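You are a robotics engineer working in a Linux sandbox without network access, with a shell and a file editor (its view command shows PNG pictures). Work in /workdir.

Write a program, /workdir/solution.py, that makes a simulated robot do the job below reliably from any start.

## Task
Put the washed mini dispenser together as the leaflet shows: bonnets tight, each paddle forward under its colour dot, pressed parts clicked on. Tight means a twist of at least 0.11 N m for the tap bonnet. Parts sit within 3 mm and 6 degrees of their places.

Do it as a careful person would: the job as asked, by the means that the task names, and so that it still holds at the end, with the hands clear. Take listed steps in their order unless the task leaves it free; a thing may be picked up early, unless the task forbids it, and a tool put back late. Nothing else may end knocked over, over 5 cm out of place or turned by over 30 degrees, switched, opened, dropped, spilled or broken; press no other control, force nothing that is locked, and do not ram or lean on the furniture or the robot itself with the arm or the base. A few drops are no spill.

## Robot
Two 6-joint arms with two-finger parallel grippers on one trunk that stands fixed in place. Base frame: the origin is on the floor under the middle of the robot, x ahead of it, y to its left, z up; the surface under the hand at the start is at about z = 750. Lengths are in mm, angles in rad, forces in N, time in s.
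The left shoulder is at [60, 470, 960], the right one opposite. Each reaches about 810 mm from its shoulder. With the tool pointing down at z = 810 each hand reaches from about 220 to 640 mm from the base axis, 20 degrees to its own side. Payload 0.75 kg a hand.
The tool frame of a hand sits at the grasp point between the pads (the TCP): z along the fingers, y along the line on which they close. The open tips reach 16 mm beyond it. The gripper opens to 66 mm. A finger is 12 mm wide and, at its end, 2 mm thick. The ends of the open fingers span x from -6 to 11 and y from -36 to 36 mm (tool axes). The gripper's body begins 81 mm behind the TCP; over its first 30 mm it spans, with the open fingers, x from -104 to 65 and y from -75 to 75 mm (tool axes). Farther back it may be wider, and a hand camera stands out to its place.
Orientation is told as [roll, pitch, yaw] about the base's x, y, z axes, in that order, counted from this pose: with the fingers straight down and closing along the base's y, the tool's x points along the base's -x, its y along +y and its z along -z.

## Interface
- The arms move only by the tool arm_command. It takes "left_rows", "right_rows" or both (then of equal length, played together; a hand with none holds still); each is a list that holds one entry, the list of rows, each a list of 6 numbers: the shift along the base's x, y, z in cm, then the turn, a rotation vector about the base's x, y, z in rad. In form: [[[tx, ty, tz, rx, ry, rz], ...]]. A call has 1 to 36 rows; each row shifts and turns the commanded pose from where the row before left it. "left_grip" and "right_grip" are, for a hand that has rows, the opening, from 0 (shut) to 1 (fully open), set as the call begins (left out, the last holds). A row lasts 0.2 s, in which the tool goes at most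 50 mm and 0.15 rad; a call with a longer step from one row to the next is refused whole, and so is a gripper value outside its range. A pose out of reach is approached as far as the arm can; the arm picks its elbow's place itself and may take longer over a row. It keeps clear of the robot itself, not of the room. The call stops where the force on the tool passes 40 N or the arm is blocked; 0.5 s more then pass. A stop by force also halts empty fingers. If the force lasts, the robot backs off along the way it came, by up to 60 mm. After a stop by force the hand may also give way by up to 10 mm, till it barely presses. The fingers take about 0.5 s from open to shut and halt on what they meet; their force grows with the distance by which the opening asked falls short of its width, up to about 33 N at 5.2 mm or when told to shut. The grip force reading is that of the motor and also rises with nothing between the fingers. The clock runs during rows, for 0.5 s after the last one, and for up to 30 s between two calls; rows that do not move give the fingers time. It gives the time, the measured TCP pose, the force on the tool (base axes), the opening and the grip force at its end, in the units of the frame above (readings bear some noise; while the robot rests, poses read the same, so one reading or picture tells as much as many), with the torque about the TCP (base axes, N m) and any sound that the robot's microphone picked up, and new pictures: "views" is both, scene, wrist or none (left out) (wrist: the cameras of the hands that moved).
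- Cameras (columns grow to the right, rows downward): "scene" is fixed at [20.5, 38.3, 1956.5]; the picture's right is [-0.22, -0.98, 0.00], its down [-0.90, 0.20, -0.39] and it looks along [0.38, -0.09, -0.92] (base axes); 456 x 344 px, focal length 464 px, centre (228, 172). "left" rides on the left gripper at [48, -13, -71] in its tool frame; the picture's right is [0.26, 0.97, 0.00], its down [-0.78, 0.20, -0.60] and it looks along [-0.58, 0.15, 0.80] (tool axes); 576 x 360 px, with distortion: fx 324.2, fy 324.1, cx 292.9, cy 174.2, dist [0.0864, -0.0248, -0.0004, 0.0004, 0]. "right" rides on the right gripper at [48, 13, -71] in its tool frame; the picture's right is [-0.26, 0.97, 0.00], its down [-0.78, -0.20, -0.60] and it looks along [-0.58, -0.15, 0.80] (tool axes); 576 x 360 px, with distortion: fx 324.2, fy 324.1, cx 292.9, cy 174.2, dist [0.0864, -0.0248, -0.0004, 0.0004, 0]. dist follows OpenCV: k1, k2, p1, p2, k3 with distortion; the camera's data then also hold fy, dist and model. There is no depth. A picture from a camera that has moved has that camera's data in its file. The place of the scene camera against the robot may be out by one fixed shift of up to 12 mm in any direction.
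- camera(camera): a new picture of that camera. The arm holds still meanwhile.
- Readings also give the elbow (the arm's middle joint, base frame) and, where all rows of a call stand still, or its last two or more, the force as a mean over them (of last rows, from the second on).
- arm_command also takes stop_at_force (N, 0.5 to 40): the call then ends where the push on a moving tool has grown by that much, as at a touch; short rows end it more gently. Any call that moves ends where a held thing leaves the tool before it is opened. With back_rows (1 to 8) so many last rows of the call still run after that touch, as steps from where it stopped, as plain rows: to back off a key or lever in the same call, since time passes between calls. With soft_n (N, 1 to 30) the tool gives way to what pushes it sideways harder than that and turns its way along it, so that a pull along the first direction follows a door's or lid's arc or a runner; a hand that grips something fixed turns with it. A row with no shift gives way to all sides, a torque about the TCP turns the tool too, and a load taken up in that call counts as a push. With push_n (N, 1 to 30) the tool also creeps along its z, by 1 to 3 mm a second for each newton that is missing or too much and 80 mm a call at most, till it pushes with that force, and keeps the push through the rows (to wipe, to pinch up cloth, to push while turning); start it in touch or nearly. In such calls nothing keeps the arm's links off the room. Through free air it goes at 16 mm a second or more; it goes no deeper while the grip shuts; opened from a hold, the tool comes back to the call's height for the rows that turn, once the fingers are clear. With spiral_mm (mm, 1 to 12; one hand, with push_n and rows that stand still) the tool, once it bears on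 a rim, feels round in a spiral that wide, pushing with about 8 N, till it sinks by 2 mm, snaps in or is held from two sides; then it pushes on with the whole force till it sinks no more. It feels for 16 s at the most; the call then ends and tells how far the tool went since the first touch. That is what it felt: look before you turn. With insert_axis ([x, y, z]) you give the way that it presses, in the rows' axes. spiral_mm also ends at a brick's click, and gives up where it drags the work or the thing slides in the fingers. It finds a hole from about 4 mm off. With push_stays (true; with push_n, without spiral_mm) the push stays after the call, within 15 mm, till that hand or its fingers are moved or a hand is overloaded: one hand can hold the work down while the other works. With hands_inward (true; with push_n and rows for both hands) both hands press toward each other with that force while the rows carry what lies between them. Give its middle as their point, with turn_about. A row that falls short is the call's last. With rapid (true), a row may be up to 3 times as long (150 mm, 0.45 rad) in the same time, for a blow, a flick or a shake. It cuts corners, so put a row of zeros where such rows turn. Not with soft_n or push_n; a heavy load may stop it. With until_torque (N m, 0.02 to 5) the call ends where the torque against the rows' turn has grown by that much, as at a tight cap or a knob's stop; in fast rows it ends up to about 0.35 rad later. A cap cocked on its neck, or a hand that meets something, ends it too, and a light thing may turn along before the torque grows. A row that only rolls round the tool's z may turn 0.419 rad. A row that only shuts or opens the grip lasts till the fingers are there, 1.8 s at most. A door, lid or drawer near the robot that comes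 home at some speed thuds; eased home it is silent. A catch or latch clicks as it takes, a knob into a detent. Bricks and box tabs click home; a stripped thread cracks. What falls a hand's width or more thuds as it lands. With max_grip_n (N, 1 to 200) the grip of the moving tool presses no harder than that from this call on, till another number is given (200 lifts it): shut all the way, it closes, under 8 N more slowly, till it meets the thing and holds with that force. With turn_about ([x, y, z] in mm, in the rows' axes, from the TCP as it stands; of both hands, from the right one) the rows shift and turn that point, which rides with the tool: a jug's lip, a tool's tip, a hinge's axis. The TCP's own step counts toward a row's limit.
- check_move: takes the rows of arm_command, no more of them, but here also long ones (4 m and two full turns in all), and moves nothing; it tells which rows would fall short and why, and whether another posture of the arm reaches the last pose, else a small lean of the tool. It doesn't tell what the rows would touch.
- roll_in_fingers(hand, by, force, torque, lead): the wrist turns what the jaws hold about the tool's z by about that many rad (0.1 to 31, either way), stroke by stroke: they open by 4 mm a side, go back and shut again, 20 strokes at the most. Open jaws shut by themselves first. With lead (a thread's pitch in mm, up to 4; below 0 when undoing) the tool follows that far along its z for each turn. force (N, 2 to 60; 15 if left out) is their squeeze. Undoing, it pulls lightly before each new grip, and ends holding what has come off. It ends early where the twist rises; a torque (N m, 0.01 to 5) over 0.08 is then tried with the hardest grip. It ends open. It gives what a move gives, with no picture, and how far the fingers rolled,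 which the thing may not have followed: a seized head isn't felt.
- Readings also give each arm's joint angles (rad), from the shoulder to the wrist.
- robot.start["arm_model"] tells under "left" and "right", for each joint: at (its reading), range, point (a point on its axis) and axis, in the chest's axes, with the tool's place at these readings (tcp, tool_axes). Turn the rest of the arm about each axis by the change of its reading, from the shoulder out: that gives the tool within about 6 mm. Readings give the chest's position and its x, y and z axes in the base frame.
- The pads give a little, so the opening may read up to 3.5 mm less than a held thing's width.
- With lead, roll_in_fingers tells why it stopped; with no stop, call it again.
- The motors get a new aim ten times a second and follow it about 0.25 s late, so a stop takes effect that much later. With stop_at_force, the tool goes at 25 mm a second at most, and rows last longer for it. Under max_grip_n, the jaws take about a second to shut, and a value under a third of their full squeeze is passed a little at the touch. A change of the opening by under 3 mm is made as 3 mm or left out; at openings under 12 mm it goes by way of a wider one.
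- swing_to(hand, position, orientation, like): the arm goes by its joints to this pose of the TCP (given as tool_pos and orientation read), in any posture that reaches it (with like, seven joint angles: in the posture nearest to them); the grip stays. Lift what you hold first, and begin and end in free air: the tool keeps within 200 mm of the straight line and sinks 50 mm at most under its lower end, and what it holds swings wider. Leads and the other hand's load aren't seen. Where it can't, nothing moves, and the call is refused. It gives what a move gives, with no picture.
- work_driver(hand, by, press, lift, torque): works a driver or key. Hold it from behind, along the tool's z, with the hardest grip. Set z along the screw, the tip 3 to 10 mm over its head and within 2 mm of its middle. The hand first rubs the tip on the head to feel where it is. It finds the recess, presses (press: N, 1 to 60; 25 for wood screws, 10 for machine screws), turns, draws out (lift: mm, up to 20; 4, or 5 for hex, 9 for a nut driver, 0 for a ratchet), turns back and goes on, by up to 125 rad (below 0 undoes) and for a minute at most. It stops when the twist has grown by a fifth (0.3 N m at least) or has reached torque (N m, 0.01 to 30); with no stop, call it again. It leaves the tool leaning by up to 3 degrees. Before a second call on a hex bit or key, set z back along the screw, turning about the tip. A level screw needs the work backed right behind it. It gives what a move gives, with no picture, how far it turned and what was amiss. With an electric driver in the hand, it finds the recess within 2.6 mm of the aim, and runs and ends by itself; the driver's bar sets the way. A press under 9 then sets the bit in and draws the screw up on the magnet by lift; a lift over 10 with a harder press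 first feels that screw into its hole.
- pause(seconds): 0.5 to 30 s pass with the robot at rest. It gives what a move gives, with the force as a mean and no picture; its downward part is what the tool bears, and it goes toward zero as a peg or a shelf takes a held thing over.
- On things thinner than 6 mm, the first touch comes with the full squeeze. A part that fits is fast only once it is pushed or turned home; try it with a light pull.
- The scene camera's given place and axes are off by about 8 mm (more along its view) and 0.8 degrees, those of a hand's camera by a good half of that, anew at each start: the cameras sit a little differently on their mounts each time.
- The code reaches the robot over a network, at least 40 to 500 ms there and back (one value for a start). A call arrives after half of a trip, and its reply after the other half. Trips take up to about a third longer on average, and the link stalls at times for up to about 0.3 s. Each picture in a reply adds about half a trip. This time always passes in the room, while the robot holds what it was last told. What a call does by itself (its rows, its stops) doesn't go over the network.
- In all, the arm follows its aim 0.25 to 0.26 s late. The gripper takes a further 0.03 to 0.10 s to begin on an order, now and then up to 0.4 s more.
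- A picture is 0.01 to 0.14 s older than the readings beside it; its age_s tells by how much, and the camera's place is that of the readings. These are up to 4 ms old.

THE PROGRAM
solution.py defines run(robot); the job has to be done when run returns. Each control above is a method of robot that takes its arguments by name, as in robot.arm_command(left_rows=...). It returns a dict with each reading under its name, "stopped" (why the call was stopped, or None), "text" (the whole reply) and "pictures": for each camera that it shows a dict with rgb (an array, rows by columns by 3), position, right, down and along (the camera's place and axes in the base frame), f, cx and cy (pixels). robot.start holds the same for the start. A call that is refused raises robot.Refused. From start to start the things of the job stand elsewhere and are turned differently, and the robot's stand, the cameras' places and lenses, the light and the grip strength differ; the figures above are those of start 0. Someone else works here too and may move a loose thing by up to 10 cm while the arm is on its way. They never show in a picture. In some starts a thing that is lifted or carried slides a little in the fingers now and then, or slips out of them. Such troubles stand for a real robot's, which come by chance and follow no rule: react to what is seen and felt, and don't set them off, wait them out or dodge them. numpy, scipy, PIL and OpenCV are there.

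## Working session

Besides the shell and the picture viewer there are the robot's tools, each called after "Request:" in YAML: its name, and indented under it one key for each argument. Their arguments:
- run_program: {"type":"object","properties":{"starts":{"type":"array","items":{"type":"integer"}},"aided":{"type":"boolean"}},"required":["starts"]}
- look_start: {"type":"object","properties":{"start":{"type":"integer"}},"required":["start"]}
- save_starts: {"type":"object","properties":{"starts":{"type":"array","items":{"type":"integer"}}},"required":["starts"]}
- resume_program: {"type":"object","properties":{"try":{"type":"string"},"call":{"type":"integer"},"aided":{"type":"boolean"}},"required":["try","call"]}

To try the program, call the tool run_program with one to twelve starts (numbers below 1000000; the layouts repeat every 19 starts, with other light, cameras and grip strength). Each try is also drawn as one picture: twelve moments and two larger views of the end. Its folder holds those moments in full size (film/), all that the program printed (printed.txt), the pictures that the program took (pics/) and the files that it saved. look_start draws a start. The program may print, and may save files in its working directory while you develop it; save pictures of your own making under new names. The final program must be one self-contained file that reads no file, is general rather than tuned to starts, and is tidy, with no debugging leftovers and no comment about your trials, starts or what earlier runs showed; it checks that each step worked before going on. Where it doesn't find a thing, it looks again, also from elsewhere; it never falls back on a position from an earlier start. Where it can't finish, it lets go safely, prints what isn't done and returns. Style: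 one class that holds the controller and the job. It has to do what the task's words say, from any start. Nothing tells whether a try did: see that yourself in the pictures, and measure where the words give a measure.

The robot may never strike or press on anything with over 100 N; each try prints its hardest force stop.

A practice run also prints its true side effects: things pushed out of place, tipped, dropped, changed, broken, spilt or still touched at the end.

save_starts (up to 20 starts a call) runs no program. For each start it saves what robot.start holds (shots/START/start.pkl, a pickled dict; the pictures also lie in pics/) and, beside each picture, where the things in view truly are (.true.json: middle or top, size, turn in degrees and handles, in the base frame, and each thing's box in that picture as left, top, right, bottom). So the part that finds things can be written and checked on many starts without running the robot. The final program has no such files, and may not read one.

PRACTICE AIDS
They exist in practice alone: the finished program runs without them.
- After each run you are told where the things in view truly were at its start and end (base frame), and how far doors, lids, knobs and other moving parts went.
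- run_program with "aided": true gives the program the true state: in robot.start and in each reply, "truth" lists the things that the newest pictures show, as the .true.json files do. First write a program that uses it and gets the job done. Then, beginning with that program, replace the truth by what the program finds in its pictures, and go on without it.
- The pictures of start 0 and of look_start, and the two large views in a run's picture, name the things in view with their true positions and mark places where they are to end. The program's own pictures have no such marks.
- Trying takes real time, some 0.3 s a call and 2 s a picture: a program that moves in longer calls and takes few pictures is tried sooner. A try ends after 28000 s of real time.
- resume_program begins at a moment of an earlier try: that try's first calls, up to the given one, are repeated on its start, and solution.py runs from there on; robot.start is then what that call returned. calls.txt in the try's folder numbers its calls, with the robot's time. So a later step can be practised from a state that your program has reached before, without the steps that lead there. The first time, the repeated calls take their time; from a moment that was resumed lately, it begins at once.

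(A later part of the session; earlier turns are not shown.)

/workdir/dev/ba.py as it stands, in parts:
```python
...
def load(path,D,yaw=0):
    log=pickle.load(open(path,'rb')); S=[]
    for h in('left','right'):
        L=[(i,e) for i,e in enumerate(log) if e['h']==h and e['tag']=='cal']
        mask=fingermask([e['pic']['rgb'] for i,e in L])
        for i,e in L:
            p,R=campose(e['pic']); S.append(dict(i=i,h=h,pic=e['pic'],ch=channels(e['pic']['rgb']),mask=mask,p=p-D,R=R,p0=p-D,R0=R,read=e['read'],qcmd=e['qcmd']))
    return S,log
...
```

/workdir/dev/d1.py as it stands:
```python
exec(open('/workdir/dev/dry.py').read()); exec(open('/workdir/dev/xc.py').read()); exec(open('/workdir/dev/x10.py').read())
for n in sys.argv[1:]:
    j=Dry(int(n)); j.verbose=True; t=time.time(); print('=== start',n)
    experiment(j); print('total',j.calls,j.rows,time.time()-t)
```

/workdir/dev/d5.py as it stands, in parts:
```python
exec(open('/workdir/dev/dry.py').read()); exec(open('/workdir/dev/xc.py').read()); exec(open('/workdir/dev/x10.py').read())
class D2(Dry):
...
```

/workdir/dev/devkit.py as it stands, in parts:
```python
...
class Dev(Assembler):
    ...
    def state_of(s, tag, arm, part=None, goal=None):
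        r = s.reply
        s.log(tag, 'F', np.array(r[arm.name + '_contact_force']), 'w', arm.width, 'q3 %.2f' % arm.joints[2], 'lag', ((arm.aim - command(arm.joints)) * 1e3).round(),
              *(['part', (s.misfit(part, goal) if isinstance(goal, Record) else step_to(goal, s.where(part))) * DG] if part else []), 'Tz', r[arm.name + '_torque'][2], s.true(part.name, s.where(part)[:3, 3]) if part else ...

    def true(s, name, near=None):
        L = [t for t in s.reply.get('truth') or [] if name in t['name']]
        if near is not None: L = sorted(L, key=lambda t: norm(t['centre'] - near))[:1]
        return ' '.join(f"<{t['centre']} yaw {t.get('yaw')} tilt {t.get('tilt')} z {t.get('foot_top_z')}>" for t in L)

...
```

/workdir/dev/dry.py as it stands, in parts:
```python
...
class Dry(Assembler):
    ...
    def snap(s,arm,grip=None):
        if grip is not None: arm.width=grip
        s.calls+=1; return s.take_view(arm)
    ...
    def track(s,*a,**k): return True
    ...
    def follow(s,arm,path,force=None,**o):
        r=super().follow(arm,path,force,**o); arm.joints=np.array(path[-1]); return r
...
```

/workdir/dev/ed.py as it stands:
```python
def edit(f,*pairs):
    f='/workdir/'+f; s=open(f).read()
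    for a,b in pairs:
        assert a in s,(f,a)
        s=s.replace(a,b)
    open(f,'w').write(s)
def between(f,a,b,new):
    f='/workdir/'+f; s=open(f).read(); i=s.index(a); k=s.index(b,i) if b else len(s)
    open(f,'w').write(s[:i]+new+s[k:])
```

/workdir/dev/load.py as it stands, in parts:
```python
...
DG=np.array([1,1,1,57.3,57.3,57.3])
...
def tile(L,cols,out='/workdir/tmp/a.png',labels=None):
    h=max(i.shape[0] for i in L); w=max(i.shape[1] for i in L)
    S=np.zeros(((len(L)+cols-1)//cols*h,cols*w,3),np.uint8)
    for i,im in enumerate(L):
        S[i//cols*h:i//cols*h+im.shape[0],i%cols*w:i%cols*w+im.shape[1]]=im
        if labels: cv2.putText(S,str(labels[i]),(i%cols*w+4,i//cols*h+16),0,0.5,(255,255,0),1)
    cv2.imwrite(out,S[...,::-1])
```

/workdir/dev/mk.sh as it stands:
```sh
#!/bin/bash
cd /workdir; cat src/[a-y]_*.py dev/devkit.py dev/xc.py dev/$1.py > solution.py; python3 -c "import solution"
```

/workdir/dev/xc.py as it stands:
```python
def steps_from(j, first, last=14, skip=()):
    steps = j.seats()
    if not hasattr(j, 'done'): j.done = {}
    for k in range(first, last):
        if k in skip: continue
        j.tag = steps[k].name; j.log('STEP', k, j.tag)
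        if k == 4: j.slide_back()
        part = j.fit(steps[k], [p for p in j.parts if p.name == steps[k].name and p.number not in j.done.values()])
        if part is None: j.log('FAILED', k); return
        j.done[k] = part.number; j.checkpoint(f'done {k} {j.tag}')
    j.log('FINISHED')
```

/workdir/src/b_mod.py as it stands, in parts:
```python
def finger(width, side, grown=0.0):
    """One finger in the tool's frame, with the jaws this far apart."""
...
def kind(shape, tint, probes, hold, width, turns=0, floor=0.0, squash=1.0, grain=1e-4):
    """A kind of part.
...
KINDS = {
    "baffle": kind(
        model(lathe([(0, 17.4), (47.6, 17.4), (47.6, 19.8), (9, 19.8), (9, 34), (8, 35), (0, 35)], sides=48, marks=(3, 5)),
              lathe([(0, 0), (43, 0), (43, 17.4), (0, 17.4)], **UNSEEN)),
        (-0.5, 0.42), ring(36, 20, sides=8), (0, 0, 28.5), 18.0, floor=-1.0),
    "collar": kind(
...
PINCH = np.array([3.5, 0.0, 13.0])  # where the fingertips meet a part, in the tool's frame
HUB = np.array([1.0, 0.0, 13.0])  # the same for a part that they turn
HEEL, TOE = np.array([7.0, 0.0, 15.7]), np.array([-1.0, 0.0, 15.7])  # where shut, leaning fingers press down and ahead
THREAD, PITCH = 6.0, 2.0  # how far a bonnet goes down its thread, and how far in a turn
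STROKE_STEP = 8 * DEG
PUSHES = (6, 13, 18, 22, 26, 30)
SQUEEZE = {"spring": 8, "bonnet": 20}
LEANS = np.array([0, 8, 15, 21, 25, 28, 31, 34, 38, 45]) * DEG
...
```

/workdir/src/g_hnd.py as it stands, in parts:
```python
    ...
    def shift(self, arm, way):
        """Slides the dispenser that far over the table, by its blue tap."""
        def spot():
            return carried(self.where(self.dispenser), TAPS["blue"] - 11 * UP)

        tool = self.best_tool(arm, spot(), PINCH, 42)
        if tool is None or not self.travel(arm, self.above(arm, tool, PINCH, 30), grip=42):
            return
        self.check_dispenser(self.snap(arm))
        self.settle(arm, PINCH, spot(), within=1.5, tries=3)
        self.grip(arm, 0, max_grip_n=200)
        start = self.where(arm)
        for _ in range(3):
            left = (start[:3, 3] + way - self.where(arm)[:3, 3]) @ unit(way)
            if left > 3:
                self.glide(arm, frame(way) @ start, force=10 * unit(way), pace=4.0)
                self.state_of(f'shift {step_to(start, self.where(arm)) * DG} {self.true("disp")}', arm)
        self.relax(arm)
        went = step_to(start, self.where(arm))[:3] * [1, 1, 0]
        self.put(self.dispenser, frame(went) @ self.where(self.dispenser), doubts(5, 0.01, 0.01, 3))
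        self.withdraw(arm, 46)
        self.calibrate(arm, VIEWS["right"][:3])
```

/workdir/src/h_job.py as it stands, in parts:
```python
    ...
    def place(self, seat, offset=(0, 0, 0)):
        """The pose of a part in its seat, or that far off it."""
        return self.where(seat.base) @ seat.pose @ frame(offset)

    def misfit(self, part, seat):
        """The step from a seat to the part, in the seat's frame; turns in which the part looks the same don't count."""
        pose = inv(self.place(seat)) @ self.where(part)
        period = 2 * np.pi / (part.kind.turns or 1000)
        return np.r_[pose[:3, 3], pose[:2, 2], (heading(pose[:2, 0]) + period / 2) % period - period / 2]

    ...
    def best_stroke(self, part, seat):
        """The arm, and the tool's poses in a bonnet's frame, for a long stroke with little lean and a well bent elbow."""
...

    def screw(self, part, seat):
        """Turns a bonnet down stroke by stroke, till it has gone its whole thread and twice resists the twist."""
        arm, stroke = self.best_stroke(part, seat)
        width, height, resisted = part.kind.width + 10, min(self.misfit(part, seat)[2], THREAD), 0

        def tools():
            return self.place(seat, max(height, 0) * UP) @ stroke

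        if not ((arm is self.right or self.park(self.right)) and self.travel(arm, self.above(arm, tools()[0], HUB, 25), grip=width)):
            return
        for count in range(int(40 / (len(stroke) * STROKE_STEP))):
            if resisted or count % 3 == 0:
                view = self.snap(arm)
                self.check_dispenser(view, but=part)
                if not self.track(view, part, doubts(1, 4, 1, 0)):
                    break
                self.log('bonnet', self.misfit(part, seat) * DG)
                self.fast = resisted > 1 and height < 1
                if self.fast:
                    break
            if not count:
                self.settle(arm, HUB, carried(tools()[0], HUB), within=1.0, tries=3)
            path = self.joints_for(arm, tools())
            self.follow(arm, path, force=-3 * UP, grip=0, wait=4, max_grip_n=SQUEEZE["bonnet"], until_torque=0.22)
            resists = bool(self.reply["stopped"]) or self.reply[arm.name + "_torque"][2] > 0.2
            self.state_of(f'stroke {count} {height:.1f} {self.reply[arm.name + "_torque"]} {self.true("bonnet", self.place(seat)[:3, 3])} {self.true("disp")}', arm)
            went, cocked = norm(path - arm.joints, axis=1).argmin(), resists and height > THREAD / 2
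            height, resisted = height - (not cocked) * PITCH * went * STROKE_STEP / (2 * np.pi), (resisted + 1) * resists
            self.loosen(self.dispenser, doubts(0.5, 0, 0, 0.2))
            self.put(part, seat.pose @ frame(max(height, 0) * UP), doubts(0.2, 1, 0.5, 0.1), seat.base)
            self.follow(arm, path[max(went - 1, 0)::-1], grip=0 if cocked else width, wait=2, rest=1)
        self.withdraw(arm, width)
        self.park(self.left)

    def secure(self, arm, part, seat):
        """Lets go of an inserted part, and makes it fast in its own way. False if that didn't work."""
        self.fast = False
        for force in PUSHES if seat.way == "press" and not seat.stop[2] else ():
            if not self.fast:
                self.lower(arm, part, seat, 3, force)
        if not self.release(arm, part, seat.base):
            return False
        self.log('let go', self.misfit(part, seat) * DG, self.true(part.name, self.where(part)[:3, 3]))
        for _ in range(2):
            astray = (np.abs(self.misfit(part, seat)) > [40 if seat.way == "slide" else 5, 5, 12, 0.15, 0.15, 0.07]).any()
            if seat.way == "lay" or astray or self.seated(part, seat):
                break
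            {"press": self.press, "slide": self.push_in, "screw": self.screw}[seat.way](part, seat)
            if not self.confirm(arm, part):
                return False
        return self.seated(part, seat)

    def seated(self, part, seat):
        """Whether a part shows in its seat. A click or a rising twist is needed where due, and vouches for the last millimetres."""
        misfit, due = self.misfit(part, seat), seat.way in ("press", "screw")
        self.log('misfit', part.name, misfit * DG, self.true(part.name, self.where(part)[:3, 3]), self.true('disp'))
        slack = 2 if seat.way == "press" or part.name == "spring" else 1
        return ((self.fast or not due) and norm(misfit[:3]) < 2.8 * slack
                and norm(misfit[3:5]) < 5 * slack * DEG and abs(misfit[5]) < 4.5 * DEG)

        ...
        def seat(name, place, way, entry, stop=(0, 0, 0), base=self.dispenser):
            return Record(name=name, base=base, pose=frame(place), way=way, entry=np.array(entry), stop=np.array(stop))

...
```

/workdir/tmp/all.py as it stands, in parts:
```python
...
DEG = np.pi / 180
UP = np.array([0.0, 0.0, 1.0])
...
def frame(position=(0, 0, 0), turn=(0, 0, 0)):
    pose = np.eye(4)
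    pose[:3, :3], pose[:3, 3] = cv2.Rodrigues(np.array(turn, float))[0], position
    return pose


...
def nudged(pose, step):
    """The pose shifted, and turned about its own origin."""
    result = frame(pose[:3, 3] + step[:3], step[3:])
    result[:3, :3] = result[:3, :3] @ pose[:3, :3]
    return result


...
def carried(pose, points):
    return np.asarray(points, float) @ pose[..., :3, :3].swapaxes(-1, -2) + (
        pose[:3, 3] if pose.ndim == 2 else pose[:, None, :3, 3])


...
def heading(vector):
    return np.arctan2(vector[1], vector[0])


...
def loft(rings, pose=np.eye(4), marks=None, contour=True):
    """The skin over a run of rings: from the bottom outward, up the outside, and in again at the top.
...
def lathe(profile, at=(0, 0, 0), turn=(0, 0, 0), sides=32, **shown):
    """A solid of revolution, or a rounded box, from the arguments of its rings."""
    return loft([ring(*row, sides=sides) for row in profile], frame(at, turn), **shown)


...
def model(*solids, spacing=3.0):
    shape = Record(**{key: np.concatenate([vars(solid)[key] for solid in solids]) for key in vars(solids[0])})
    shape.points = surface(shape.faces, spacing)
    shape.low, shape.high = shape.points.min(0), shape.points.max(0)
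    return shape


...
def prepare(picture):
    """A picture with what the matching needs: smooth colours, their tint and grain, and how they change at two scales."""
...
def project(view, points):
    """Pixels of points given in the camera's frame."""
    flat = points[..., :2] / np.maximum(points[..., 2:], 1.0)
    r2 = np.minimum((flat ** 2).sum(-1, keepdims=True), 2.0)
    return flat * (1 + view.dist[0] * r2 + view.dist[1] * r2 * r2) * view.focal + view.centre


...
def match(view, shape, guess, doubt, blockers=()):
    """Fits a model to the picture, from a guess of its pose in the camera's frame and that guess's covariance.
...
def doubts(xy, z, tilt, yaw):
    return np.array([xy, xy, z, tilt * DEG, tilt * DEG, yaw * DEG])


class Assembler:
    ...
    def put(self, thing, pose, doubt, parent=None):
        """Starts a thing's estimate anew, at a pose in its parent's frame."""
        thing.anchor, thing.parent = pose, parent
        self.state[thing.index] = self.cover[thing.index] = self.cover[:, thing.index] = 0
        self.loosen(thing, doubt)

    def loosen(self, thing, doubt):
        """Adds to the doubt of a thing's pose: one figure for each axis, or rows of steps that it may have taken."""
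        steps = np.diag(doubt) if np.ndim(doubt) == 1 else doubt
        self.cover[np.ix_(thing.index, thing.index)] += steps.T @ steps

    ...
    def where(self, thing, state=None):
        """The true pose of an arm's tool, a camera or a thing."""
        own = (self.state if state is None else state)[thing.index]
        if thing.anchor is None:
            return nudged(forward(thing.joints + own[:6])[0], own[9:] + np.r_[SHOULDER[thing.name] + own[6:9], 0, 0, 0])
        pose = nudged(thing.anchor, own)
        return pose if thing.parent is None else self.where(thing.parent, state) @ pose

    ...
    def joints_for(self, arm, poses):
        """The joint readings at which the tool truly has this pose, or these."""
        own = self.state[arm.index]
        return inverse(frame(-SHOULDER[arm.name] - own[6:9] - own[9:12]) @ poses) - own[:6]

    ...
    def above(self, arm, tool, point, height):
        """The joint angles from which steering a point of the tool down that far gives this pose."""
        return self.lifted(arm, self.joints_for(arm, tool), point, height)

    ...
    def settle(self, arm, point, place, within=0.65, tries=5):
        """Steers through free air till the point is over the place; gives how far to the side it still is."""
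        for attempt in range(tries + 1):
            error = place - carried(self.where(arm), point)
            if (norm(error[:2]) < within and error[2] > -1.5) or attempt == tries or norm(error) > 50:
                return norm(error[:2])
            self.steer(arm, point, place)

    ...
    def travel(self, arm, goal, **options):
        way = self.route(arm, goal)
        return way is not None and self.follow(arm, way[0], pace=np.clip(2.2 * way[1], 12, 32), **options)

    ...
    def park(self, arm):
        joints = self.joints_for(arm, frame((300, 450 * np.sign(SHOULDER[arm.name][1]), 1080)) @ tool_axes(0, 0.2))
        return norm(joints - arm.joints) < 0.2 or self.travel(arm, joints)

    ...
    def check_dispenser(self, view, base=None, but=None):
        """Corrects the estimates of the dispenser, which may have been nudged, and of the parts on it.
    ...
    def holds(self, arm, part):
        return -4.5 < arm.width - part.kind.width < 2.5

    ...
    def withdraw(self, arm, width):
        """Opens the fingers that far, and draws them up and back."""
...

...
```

View /workdir/tmp/a.png

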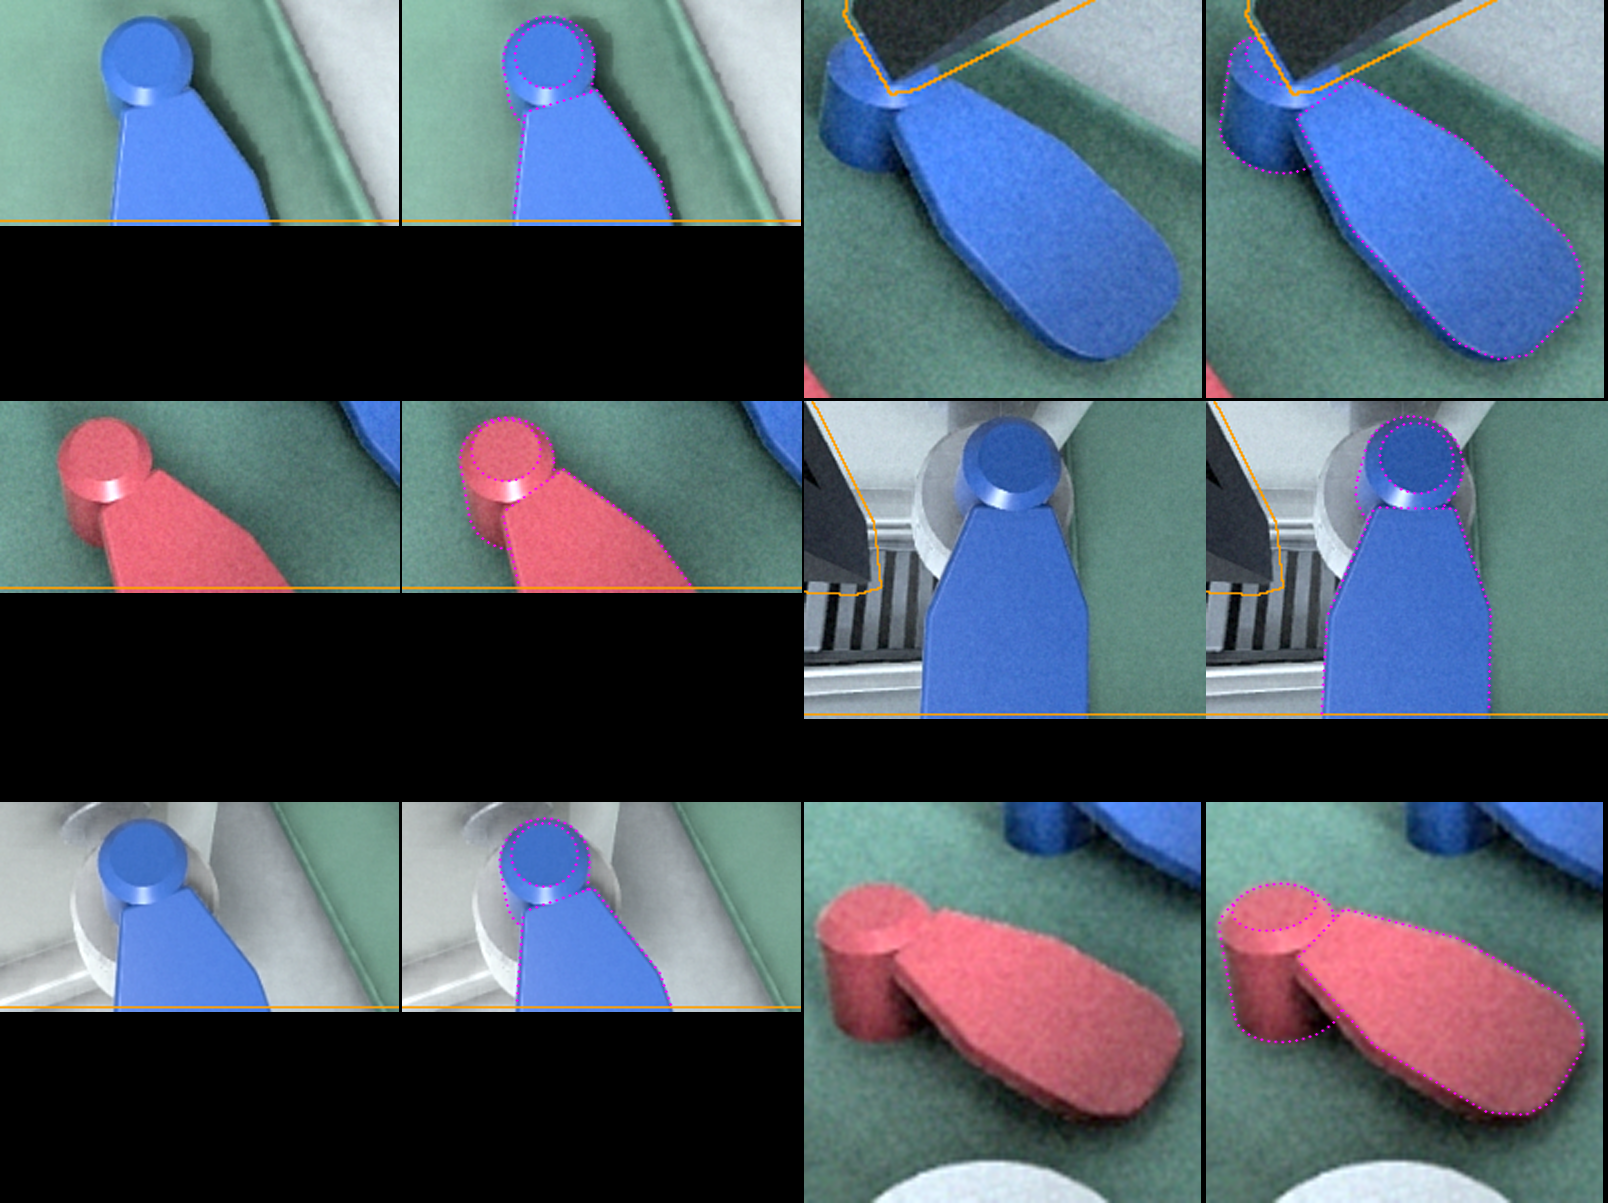

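```bash
cd /workdir && cp -r src src_ctx9 && python3 - <<'E'
exec(open('/workdir/dev/ed.py').read())
between('src/b_mod.py','    half = np.array([(-8.5','def kind(','''    half = np.array([(-8.3, 7.0), (-24.7, 13.8), (-41.7, 13.7), (-46, 10.6), (-47.9, 6.3)])
    rim = np.r_[half, half[::-1] * [1, -1]]
    top = np.c_[rim, 20.05 + 0.347 * rim[:, 0]]
    low = top - 3 * UP
    blade = loft(np.array([np.tile(low.mean(0), (10, 1)), low, top, np.tile(top.mean(0), (10, 1))]), marks=(2,), contour=False)
    return model(lathe([(0, 0.2), (8.9, 0.2), (8.9, 17.35), (6.5, 19.9), (0, 19.9)], marks=(3,)), blade, spacing=2.0)


''')
E
cat > dev/t22.py <<'E'
exec(open('/workdir/dev/load.py').read())
log=pickle.load(open(f'/workdir/runs/031_start3/log.pkl','rb')); P=log['pics']
for i in (31,32,33,34,35,36,37,38,39,40,41,42,43):
    p=P[i]; v=prepare(p['pic']); tool=inv(p['cam'])@p['tool']
    for side in (1,-1):
        c=carried(tool,finger(p['width'],side,0.8).faces).reshape(-1,3); cv2.fillConvexPoly(v.free,cv2.convexHull(project(v,c[c[:,2]>3]).astype(np.int32)),0)
    n,ok,T=[f for f in p['fits'] if 'paddle' in f[0]][-1]
    f=match(v,KINDS[n].shape,T,np.diag(doubts(2,2,5,5)**2)); W=p['cam']@nudged(T,f.step); W0=p['cam']@T
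    t=[t for t in p['truth'] if t['name']==n]
    print(i,n,'%.2f'%f.share,f.count,'old',W0[:3,3],W0[:2,2]/DEG,'new',W[:3,3],W[:2,2]/DEG,'yaw %.1f'%(heading(W[:2,0])/DEG),'sd',np.sqrt(np.diag(f.cover))*DG,t and (t[0]['tilt'],t[0]['yaw'],t[0]['foot_top_z']))
E
python3 dev/t22.py
```

```text
31 blue paddle 0.97 147 old [ 348.63 -395.19  753.35] [-0.36 -2.61] new [ 348.25 -395.1   754.33] [-0.24  0.24] yaw 0.2 sd [0.22 0.16 0.33 0.67 0.46 0.41] (0, -90.0, [754.0, 774.0])
32 red paddle 0.97 149 old [ 348.22 -333.08  790.  ] [-1.26  2.31] new [ 347.87 -332.86  790.68] [-2.19  2.08] yaw -9.7 sd [0.11 0.12 0.31 0.41 0.31 0.25] (3, -99.0, [788.0, 812.0])
33 red paddle 0.89 135 old [302.12 -18.47 750.28] [ 2.05 -0.05] new [302.41 -18.34 750.71] [ 0.3  -0.28] yaw -12.4 sd [0.15 0.22 0.56 0.61 0.51 0.36] (0, -102.0, [750.0, 770.0])
34 red paddle 0.92 111 old [302.26 -18.91 749.41] [1.33 0.21] new [302.79 -18.3  749.59] [-0.12 -1.28] yaw -10.9 sd [0.18 0.24 0.81 0.68 0.47 0.51] (0, -102.0, [750.0, 770.0])
35 red paddle 0.97 130 old [299.11 -17.49 785.77] [-1.86 -0.83] new [300.02 -17.21 785.39] [-1.67 -2.13] yaw -2.8 sd [0.24 0.1  0.24 0.34 0.59 0.53] (3, -93.0, [784.0, 807.0])
36 red paddle 0.96 130 old [389.72  22.99 977.21] [-1.16 -3.4 ] new [390.67  23.27 976.8 ] [-0.91 -4.29] yaw 1.4 sd [0.23 0.1  0.23 0.34 0.58 0.53] (5, -88.0, [975.0, 998.0])
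37 red paddle 0.97 129 old [388.91  24.28 957.39] [-0.33 -0.86] new [389.86  24.57 956.97] [-0.08 -1.86] yaw 1.4 sd [0.25 0.11 0.24 0.35 0.62 0.56] (2, -89.0, [956.0, 978.0])
38 red paddle 0.96 120 old [387.76  22.15 937.03] [1.07 0.65] new [388.78  22.12 936.53] [-0.03  0.44] yaw 0.7 sd [0.16 0.18 0.63 0.57 0.45 0.46] (0, -89.0, [936.0, 956.0])
39 blue paddle 0.96 121 old [ 348.6  -395.1   753.36] [-0.29 -2.5 ] new [ 348.08 -395.75  754.32] [0.38 0.12] yaw 0.2 sd [0.16 0.29 0.71 0.95 0.51 0.35] (0, -90.0, [754.0, 774.0])
40 blue paddle 0.97 143 old [ 346.34 -393.29  788.61] [-1.21 -4.07] new [ 346.02 -394.26  789.1 ] [-0.46 -0.13] yaw 7.1 sd [0.23 0.13 0.3  0.44 0.69 0.28] (1, -83.0, [789.0, 810.0])
41 blue paddle 0.97 146 old [392.19 -73.19 974.99] [-6.39 -0.72] new [392.69 -73.19 976.82] [-12.68  -0.18] yaw -0.8 sd [0.3  0.21 0.37 0.68 0.93 0.22] (14, -90.0, [965.0, 999.0])
42 blue paddle 0.95 146 old [389.74 -73.09 957.4 ] [-1.37 -0.93] new [390.6  -74.18 957.63] [-4.73  3.57] yaw 0.3 sd [0.27 0.2  0.33 0.61 0.84 0.2 ] (6, -90.0, [952.0, 979.0])
43 blue paddle 0.97 185 old [388.71 -74.09 936.95] [1.83 1.47] new [389.34 -74.05 936.49] [0.4  0.59] yaw 0.2 sd [0.14 0.19 0.35 0.62 0.5  0.17] (0, -89.0, [936.0, 956.0])
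```

```bash
cd /workdir && python3 - <<'E'
exec(open('/workdir/dev/ed.py').read())
between('src/h_job.py','    def screw(self','    def secure(','''    def screw(self, part, seat):
        """Turns a bonnet down stroke by stroke, till it has gone its whole thread and twice resists the twist.

        The first stroke is made with open fingers, and tells the wrist's own friction.
        """
        arm, stroke = self.best_stroke(part, seat)
        width, height, resisted, twists = part.kind.width + 10, min(self.misfit(part, seat)[2], THREAD), 0, []

        def tools():
            return self.place(seat, max(height, 0) * UP) @ stroke

        if not ((arm is self.right or self.park(self.right)) and self.travel(arm, self.above(arm, tools()[0], HUB, 25), grip=width)):
            return
        for count in range(int(40 / (len(stroke) * STROKE_STEP))):
            if resisted or count % 4 == 0:
                view = self.snap(arm)
                self.check_dispenser(view, but=part)
                if not self.track(view, part, doubts(1, 4, 1, 0)):
                    break
                self.log('bonnet', self.misfit(part, seat) * DG)
                self.fast = resisted > 1 and height < 1
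                if self.fast:
                    break
            if not count:
                self.settle(arm, HUB, carried(tools()[0], HUB), within=1.0, tries=3)
            path = self.joints_for(arm, tools()[:4 if resisted or not count else None])
            turned = self.follow(arm, path, force=-3 * UP, grip=0 if count else width, wait=4, rest=3, max_grip_n=SQUEEZE["bonnet"])
            twists.append(-self.where(arm)[:3, 2] @ self.reply[arm.name + "_torque"])
            self.state_of(f'stroke {count} {height:.1f} twist {twists[-1]:.2f} off {carried(inv(self.place(seat)) @ self.where(arm), HUB)} {self.true("bonnet", self.place(seat)[:3, 3])} {self.true("mini disp")}', arm)
            if count and not (turned and self.holds(arm, part)):
                break
            resists = twists[-1] > min(twists) + TIGHT
            cocked, resisted = resists and height > THREAD / 2, (resisted + 1) * resists
            height -= (count and not cocked) * PITCH * (len(path) - 1) * STROKE_STEP / (2 * np.pi)
            self.loosen(self.dispenser, doubts(0.5, 0, 0, 0.2))
            self.put(part, seat.pose @ frame(max(height, 0) * UP), doubts(0.2, 1, 0.5, 0.1), seat.base)
            self.follow(arm, path[-2::-1], grip=0 if cocked else width, wait=2, rest=1)
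        self.withdraw(arm, width)
        self.park(self.left)

''')
edit('src/b_mod.py',('HUB = np.array([1.0, 0.0, 13.0])','HUB = np.array([3.0, 0.0, 13.0])'),('STROKE_STEP = 8 * DEG\n','STROKE_STEP = 8 * DEG\nTIGHT = 0.17  # N m; the twist of a tight bonnet, with a margin\n'),('"bonnet": 20','"bonnet": 26'))
E
grep -n "HUB" src/*.py; grep -n "def true" -A4 dev/devkit.py; cat dev/dry.py | head -80
```

```text
src/b_mod.py:130:HUB = np.array([3.0, 0.0, 13.0])  # the same for a part that they turn
src/h_job.py:100:                tools = np.array([frame(part.kind.hold) @ tool_axes(angle, lean) @ frame(-HUB) for angle in angles])
src/h_job.py:120:        if not ((arm is self.right or self.park(self.right)) and self.travel(arm, self.above(arm, tools()[0], HUB, 25), grip=width)):
src/h_job.py:133:                self.settle(arm, HUB, carried(tools()[0], HUB), within=1.0, tries=3)
src/h_job.py:137:            self.state_of(f'stroke {count} {height:.1f} twist {twists[-1]:.2f} off {carried(inv(self.place(seat)) @ self.where(arm), HUB)} {self.true("bonnet", self.place(seat)[:3, 3])} {self.true("mini disp")}', arm)
59:    def true(s, name, near=None):
60-        L = [t for t in s.reply.get('truth') or [] if name in t['name']]
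61-        if near is not None: L = sorted(L, key=lambda t: norm(t['centre'] - near))[:1]
62-        return ' '.join(f"<{t['centre']} yaw {t.get('yaw')} tilt {t.get('tilt')} z {t.get('foot_top_z')}>" for t in L)
63-
# kinematic dry run: perfect arm, perfect sight
exec(open('/workdir/dev/load.py').read())
import json
NAMES={'tank baffle':'baffle','bottle collar':'collar','bottle spike':'spike','air filter':'filter','drip pan':'pan','drip grille':'grille','tap plunger':'plunger','tap spring':'spring','tap bonnet':'bonnet','red paddle':'red paddle','blue paddle':'blue paddle'}
NOMINAL=[('pan',(62,-295)),('grille',(-24,-295)),('plunger',(-158,-183)),('plunger',(-96,-183)),('spring',(-158,-233)),('spring',(-96,-233)),('bonnet',(-158,-289)),('bonnet',(-96,-289)),('red paddle',(-106,-347)),('blue paddle',(-106,-407)),('collar',(-100,250)),('baffle',(40,240)),('spike',(-105,385)),('filter',(5,375))]
class Fake:
    Refused=Exception
    def __init__(s,n): s.start=pickle.load(open(f'/workdir/shots/{n}/start.pkl','rb'))
class Dry(Assembler):
    verbose=False
    def __init__(s,n,shift=(0,0)):
        super().__init__(Fake(n)); s.calls=0; s.rows=0; s.reply=dict(s.reply); s.seen={}
        T=[]
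        for f in glob.glob(f'/workdir/shots/{n}/pics/*.true.json'):
            t=json.load(open(f)); t=t if isinstance(t,list) else t['things']
            T+=[u for u in t if not any(u['name']==v['name'] and norm(np.subtract(u['centre'],v['centre']))<5 for v in T)]
        d=[t for t in T if t['name']=='mini dispenser'][0]; sh=np.r_[shift,0]
        s.D=frame(np.r_[d['centre'][:2],TABLE]+sh)@spun((d['yaw']+90)*DEG)
        for p in s.parts:
            c=[t for t in T if NAMES.get(t['name'])==p.name]
            if c:
                t=c[0]; T.remove(t); pose=frame(np.r_[t['centre'][:2],TRAY_FLOOR+p.kind.floor]+sh)@spun((t['yaw']+90)*DEG)
                if 'paddle' in p.name: pose=pose@frame((19.5,0,0))
            else:
                for nm,xy in NOMINAL:
                    pose=frame(s.D[:3,3]+[*xy,4+p.kind.floor])
                    if nm==p.name and all(norm(pose[:2,3]-q[:2,3])>25 for q in s.seen.values()): break
            s.seen[p.number]=pose
    def log(s,*a):
        if s.verbose: print('   ',*a)
    def state_of(s,*a): pass
    def true(s,*a): return ''
    def checkpoint(s,*a): pass
    def take_view(s,arm): return Record(arm=arm,tint=np.zeros((2,2,2)),smooth=np.arange(12.).reshape(2,2,3))
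    def snap(s,arm,grip=None):
        if grip is not None: arm.width=grip
        s.calls+=1; return s.take_view(arm)
    def observe(s,view,thing,*a,**k): return True
    def track(s,*a,**k): return True
    def review(s,view,things): return []
    def shown(s,*a): return 0
    def spot_dispenser(s,view): s.put(s.dispenser,s.D,np.ones(6)); return True
    def search(s,view,part): s.put(part,s.seen[part.number],np.ones(6)); return True
    def adapt(s,*a): pass
    def send(s,arm,steps,grip=None,**o):
        s.calls+=1; s.rows+=len(steps)
        if 'until_torque' in o: s.reply['stopped']='x' if s.misfit(*s.part)[2]<0.01 else None
        if grip is not None:
            near=[p for p in s.parts if p.anchor is not None and norm(carried(s.where(p),[p.kind.hold,p.kind.hold*[-1,-1,1]])-carried(s.where(arm),PINCH),axis=1).min()<9]
            arm.width=max(grip,near[0].kind.width-1 if near else 0)
        return True
    def follow(s,arm,path,force=None,**o):
        r=super().follow(arm,path,force,**o); arm.joints=np.array(path[-1]); return r
    def screw(s,part,seat):
        s.reply['stopped']=None; s.reply['right_torque']=s.reply['left_torque']=[0,0,0]; s.part=(part,seat); super().screw(part,seat); s.part=None
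    def release(s,arm,part,base=None):
        r=super().release(arm,part,base)
        if part.name in('baffle','spring') and base is not None: part.anchor[2,3]-=8
        return r
    def steer(s,arm,point,place,force=None,**o):
        for _ in range(3):
            q=arm.joints.copy(); q[FINE]+=np.linalg.solve(s.leverage(arm,q,point)[:,FINE],place-carried(s.where(arm),point)); arm.joints=q
        s.calls+=1; s.rows+=6
        if force is not None and force[2]<-15: s.fast=True
        return True
```

```bash
cd /workdir && python3 - <<'E'
exec(open('/workdir/dev/ed.py').read())
edit('dev/dry.py',("        if 'until_torque' in o: s.reply['stopped']='x' if s.misfit(*s.part)[2]<0.01 else None\n","        if getattr(s,'part',None): s.reply[arm.name+'_torque']=[0,0,.4*(s.misfit(*s.part)[2]<0.01 and grip==0)]\n"))
edit('src/h_job.py',('self.true("disp")','self.true("mini disp")'),("self.true('disp')","self.true('mini disp')"))
edit('src/g_hnd.py',('self.true("disp")','self.true("mini disp")'))
edit('dev/xc.py',("    j.log('FINISHED')","    j.park(j.right); j.snap(j.right); j.log('FINISHED')"),("if part is None: j.log('FAILED', k); return","if part is None: j.log('FAILED', k); print('FAILED', k, j.tag); return"))
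E
cat dev/dall.sh; dev/dall.sh 0 1 2 3 4 5 6 7 8 9 10 11 12 13 14 15 16 17 18 2>&1 | tail -30
```

```text
#!/bin/bash
# dry runs of these layouts, two at a time
cd /workdir; echo "$@" | tr ' ' '\n' | xargs -P2 -I{} sh -c 'timeout 500 python3 dev/d1.py {} > tmp/dry/{}.txt 2>&1'
for n in "$@"; do echo $n $(grep -m1 "FAILED\|FINISHED\|Error" tmp/dry/$n.txt) $(tail -1 tmp/dry/$n.txt | cut -c1-15) $(grep " spot " tmp/dry/$n.txt | grep -v grille | cut -c10- | tr -d ' ' ) G $(grep "plan right grille" tmp/dry/$n.txt | tail -1 | cut -c23-50); done
0 FAILED 10 total 515 4007 baffle(-195,70,0)25 collar(-195,70,0)21 spike(-195,70,0)56 filter(-195,70,0)60 G lean 28 here -1.3 there 1.8
1 FAILED 10 total 498 3729 baffle(-195,70,0)25 spike(-195,100,0)30 filter(-195,100,0)33 G lean 28 here -2.5 there -0.0
2 FAILED 10 total 527 4521 baffle(-180,-30,0)12 collar(-175,-30,0)10 spike(-170,-30,0)31 filter(-170,-30,0)35 G lean 28 here -1.3 there 2.4
3 FAILED 10 total 527 4481 baffle(-180,-30,0)12 collar(-175,-30,0)10 spike(-165,-20,0)26 filter(-165,-20,0)30 G lean 28 here -1.2 there 2.4
4 FAILED 10 total 497 3772 baffle(-195,70,0)25 spike(-195,100,0)30 filter(-195,100,0)33 G lean 28 here -1.6 there 0.5
5 FAILED 10 total 494 3696 baffle(-180,90,0)9 spike(-155,110,0)20 filter(-155,110,0)23 G lean 28 here -2.3 there -1.1
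6 FAILED 10 total 561 4477 baffle(-220,100,0)5 collar(-220,100,0)6 spike(-195,90,0)26 filter(-195,90,0)30 pan(-195,20,0)8 pan(-195,20,0)18 pan(-205,20,0)11 pan(-220,20,0)12 G lean 28 here -1.0 there 2.6
7 FAILED 10 total 519 4060 baffle(-180,50,0)12 collar(-175,40,0)9 spike(-160,40,0)21 filter(-160,40,0)25 G lean 28 here -1.3 there 2.2
8 FAILED 10 total 559 4838 baffle(-220,100,0)5 collar(-220,100,0)6 spike(-220,-30,0)9 filter(-215,-30,0)7 G lean 28 here -1.1 there 2.5
9 FAILED 10 total 499 3839 baffle(-180,80,0)10 spike(-165,80,0)26 filter(-165,80,0)30 G lean 28 here -1.3 there 1.7
10 FAILED 10 total 528 4498 baffle(-180,-10,0)12 collar(-175,-10,0)9 spike(-160,-10,0)21 filter(-160,-10,0)25 G lean 28 here -1.2 there 2.4
11 FAILED 10 total 501 3874 baffle(-180,70,0)10 spike(-155,70,0)16 filter(-155,70,0)20 G lean 28 here -1.3 there 1.7
12 FAILED 10 total 560 4763 baffle(-220,100,0)5 collar(-220,100,0)6 spike(-195,100,0)30 filter(-195,100,0)33 G lean 28 here -1.1 there 2.6
13 FAILED 10 total 493 3689 baffle(-195,70,0)25 spike(-195,100,0)30 filter(-195,100,0)33 G lean 28 here -1.5 there 0.6
14 FAILED 10 total 514 3970 baffle(-195,70,0)25 collar(-195,70,0)21 spike(-195,70,0)56 filter(-195,70,0)60 G lean 28 here -1.3 there 2.2
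15 FAILED 10 total 498 3741 baffle(-180,90,0)9 spike(-150,110,0)20 filter(-150,110,0)23 G lean 28 here -2.2 there -1.0
16 FAILED 10 total 521 4072 baffle(-180,20,0)12 collar(-175,20,0)9 spike(-155,20,0)16 filter(-155,20,0)20 G lean 28 here -1.3 there 2.3
17 FAILED 10 total 529 4516 baffle(-180,-10,0)12 collar(-175,-10,0)9 spike(-165,-10,0)26 filter(-165,-10,0)30 G lean 28 here -1.2 there 2.4
18 FAILED 10 total 528 4466 baffle(-195,20,0)25 collar(-195,20,0)24 spike(-195,20,0)56 filter(-195,20,0)60 G lean 28 here -1.2 there 2.4
```

```bash
cd /workdir && grep -n "bonnet\|strokes" tmp/dry/3.txt | head -30 | cut -c1-200
```

```text
182:    STEP 10 bonnet
183:    plan right bonnet lean 28 here 1.7 there 3.9 q [ 1.03  0.6   1.14 -0.03  0.92  0.07]
190:    misfit bonnet [ 0.13  0.25  6.    0.    0.   -0.12]  
191:    strokes [('r', 0, 0.0), ('r', 0, -1.0), ('r', 0, -1.8), ('r', 5, 2.9), ('r', 6, 3.5), ('r', 7, 4.3), ('r', 7, 3.9), ('r', 7, 3.5), ('r', 8, 4.2), ('r', 6, 1.1), ('l', 11, 10.1), ('l', 17, 9.7)
194:    bonnet [ 0.13  0.25  6.    0.    0.   -0.12]
196:    misfit bonnet [0. 0. 6. 0. 0. 0.]  
197:    strokes [('r', 0, 0.0), ('r', 0, -1.0), ('r', 0, -1.8), ('r', 5, 2.9), ('r', 6, 3.5), ('r', 7, 4.3), ('r', 7, 3.9), ('r', 7, 3.5), ('r', 8, 4.2), ('r', 6, 1.1), ('l', 11, 10.1), ('l', 17, 9.7)
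199:    bonnet [0. 0. 6. 0. 0. 0.]
201:    misfit bonnet [0. 0. 6. 0. 0. 0.]  
202:    plan right bonnet lean 28 here 3.9 there 3.9 q [ 1.03  0.6   1.14 -0.03  0.92  0.07]
206:    plan right bonnet lean 28 here 1.8 there 3.9 q [ 1.03  0.6   1.14 -0.03  0.92  0.07]
213:    misfit bonnet [ 0.13  0.25  6.    0.    0.   -0.12]  
214:    strokes [('r', 0, 0.0), ('r', 0, -1.0), ('r', 0, -1.8), ('r', 5, 2.9), ('r', 6, 3.5), ('r', 7, 4.3), ('r', 7, 3.9), ('r', 7, 3.5), ('r', 8, 4.2), ('r', 6, 1.1), ('l', 11, 10.1), ('l', 17, 9.7)
217:    bonnet [ 0.13  0.25  6.    0.    0.   -0.12]
219:    misfit bonnet [0. 0. 6. 0. 0. 0.]  
220:    strokes [('r', 0, 0.0), ('r', 0, -1.0), ('r', 0, -1.8), ('r', 5, 2.9), ('r', 6, 3.5), ('r', 7, 4.3), ('r', 7, 3.9), ('r', 7, 3.5), ('r', 8, 4.2), ('r', 6, 1.1), ('l', 11, 10.1), ('l', 17, 9.7)
222:    bonnet [0. 0. 6. 0. 0. 0.]
224:    misfit bonnet [0. 0. 6. 0. 0. 0.]  
225:    plan right bonnet lean 28 here 3.9 there 3.9 q [ 1.03  0.6   1.14 -0.03  0.92  0.07]
230:    plan right bonnet lean 28 here 1.7 there 3.9 q [ 1.03  0.6   1.14 -0.03  0.92  0.07]
237:    misfit bonnet [ 0.13  0.25  6.    0.    0.   -0.12]  
238:    strokes [('r', 0, 0.0), ('r', 0, -1.0), ('r', 0, -1.8), ('r', 5, 2.9), ('r', 6, 3.5), ('r', 7, 4.3), ('r', 7, 3.9), ('r', 7, 3.5), ('r', 8, 4.2), ('r', 6, 1.1), ('l', 11, 10.1), ('l', 17, 9.7)
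241:    bonnet [ 0.13  0.25  6.    0.    0.   -0.12]
243:    misfit bonnet [0. 0. 6. 0. 0. 0.]  
244:    strokes [('r', 0, 0.0), ('r', 0, -1.0), ('r', 0, -1.8), ('r', 5, 2.9), ('r', 6, 3.5), ('r', 7, 4.3), ('r', 7, 3.9), ('r', 7, 3.5), ('r', 8, 4.2), ('r', 6, 1.1), ('l', 11, 10.1), ('l', 17, 9.7)
246:    bonnet [0. 0. 6. 0. 0. 0.]
248:    misfit bonnet [0. 0. 6. 0. 0. 0.]  
249:    plan right bonnet lean 28 here 3.9 there 3.9 q [ 1.03  0.6   1.14 -0.03  0.92  0.07]
254:    plan right bonnet lean 28 here 1.7 there 3.9 q [ 1.03  0.6   1.14 -0.03  0.92  0.07]
261:    misfit bonnet [ 0.13  0.25  6.    0.    0.   -0.12]  
```

```bash
cd /workdir && python3 - <<'E'
exec(open('/workdir/dev/ed.py').read())
edit('dev/dry.py',("near[0].kind.width-1 if near else 0","max(p.kind.width for p in near)-1 if near else 0"))
E
dev/dall.sh 3 6; dev/mk.sh x10; tail -5 solution.py; (nohup sh -c 'while true; do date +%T; free -m | sed -n 2p; ps -eo rss,pcpu,cmd --sort=-rss | head -14 | cut -c1-120; sleep 120; done' > tmp/mem.txt 2>&1 &) ; sleep 1; cat tmp/mem.txt
```

```text
3 FINISHED total 529 5280 baffle(-180,-30,0)12 collar(-175,-30,0)10 spike(-165,-20,0)26 filter(-165,-20,0)30 redpaddle(-165,-20,0)31 redpaddle(-165,-20,0)31 redpaddle(-165,-20,0)31 redpaddle(-165,-20,0)31 G lean 28 here -1.2 there 2.4
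6 FINISHED total 582 5761 baffle(-220,100,0)5 collar(-220,100,0)6 spike(-195,90,0)26 filter(-195,90,0)30 pan(-195,20,0)8 pan(-195,20,0)18 pan(-205,20,0)11 pan(-220,20,0)12 G lean 28 here -1.0 there 2.6

def experiment(j):
    j.log('bearings', j.get_bearings()); j.checkpoint('surveyed')
    j.draw_near(); j.checkpoint('near')
    steps_from(j, 0)
18:03:29
Mem:            3984         419        3319          13         467        3565
  RSS %CPU CMD
14256  0.2 /process_api --firecracker-init --addr 0.0.0.0:2024 --max-ws-buffer-size 32768 --block-local-connections --lo
 4984  0.0 bash /dev/fd/3
 4132  0.0 sh -c while true; do date +%T; free -m | sed -n 2p; ps -eo rss,pcpu,cmd --sort=-rss | head -14 | cut -c1-120;
 3956  0.0 ps -eo rss,pcpu,cmd --sort=-rss
 3312  0.0 sleep 1
 3312  0.0 cut -c1-120
 3172  0.0 bash /dev/fd/3
 3156  0.0 head -14
 2812  0.0 bash /dev/fd/3
 1124  0.0 line_io_tools/binary_backend --uid 1000 --gid 1000 --startup-timeout 60 --env {"AWS_CA_BUNDLE": "/etc/ssl/cer
    0  0.0 [kthreadd]
    0  0.0 [pool_workqueue_release]
```

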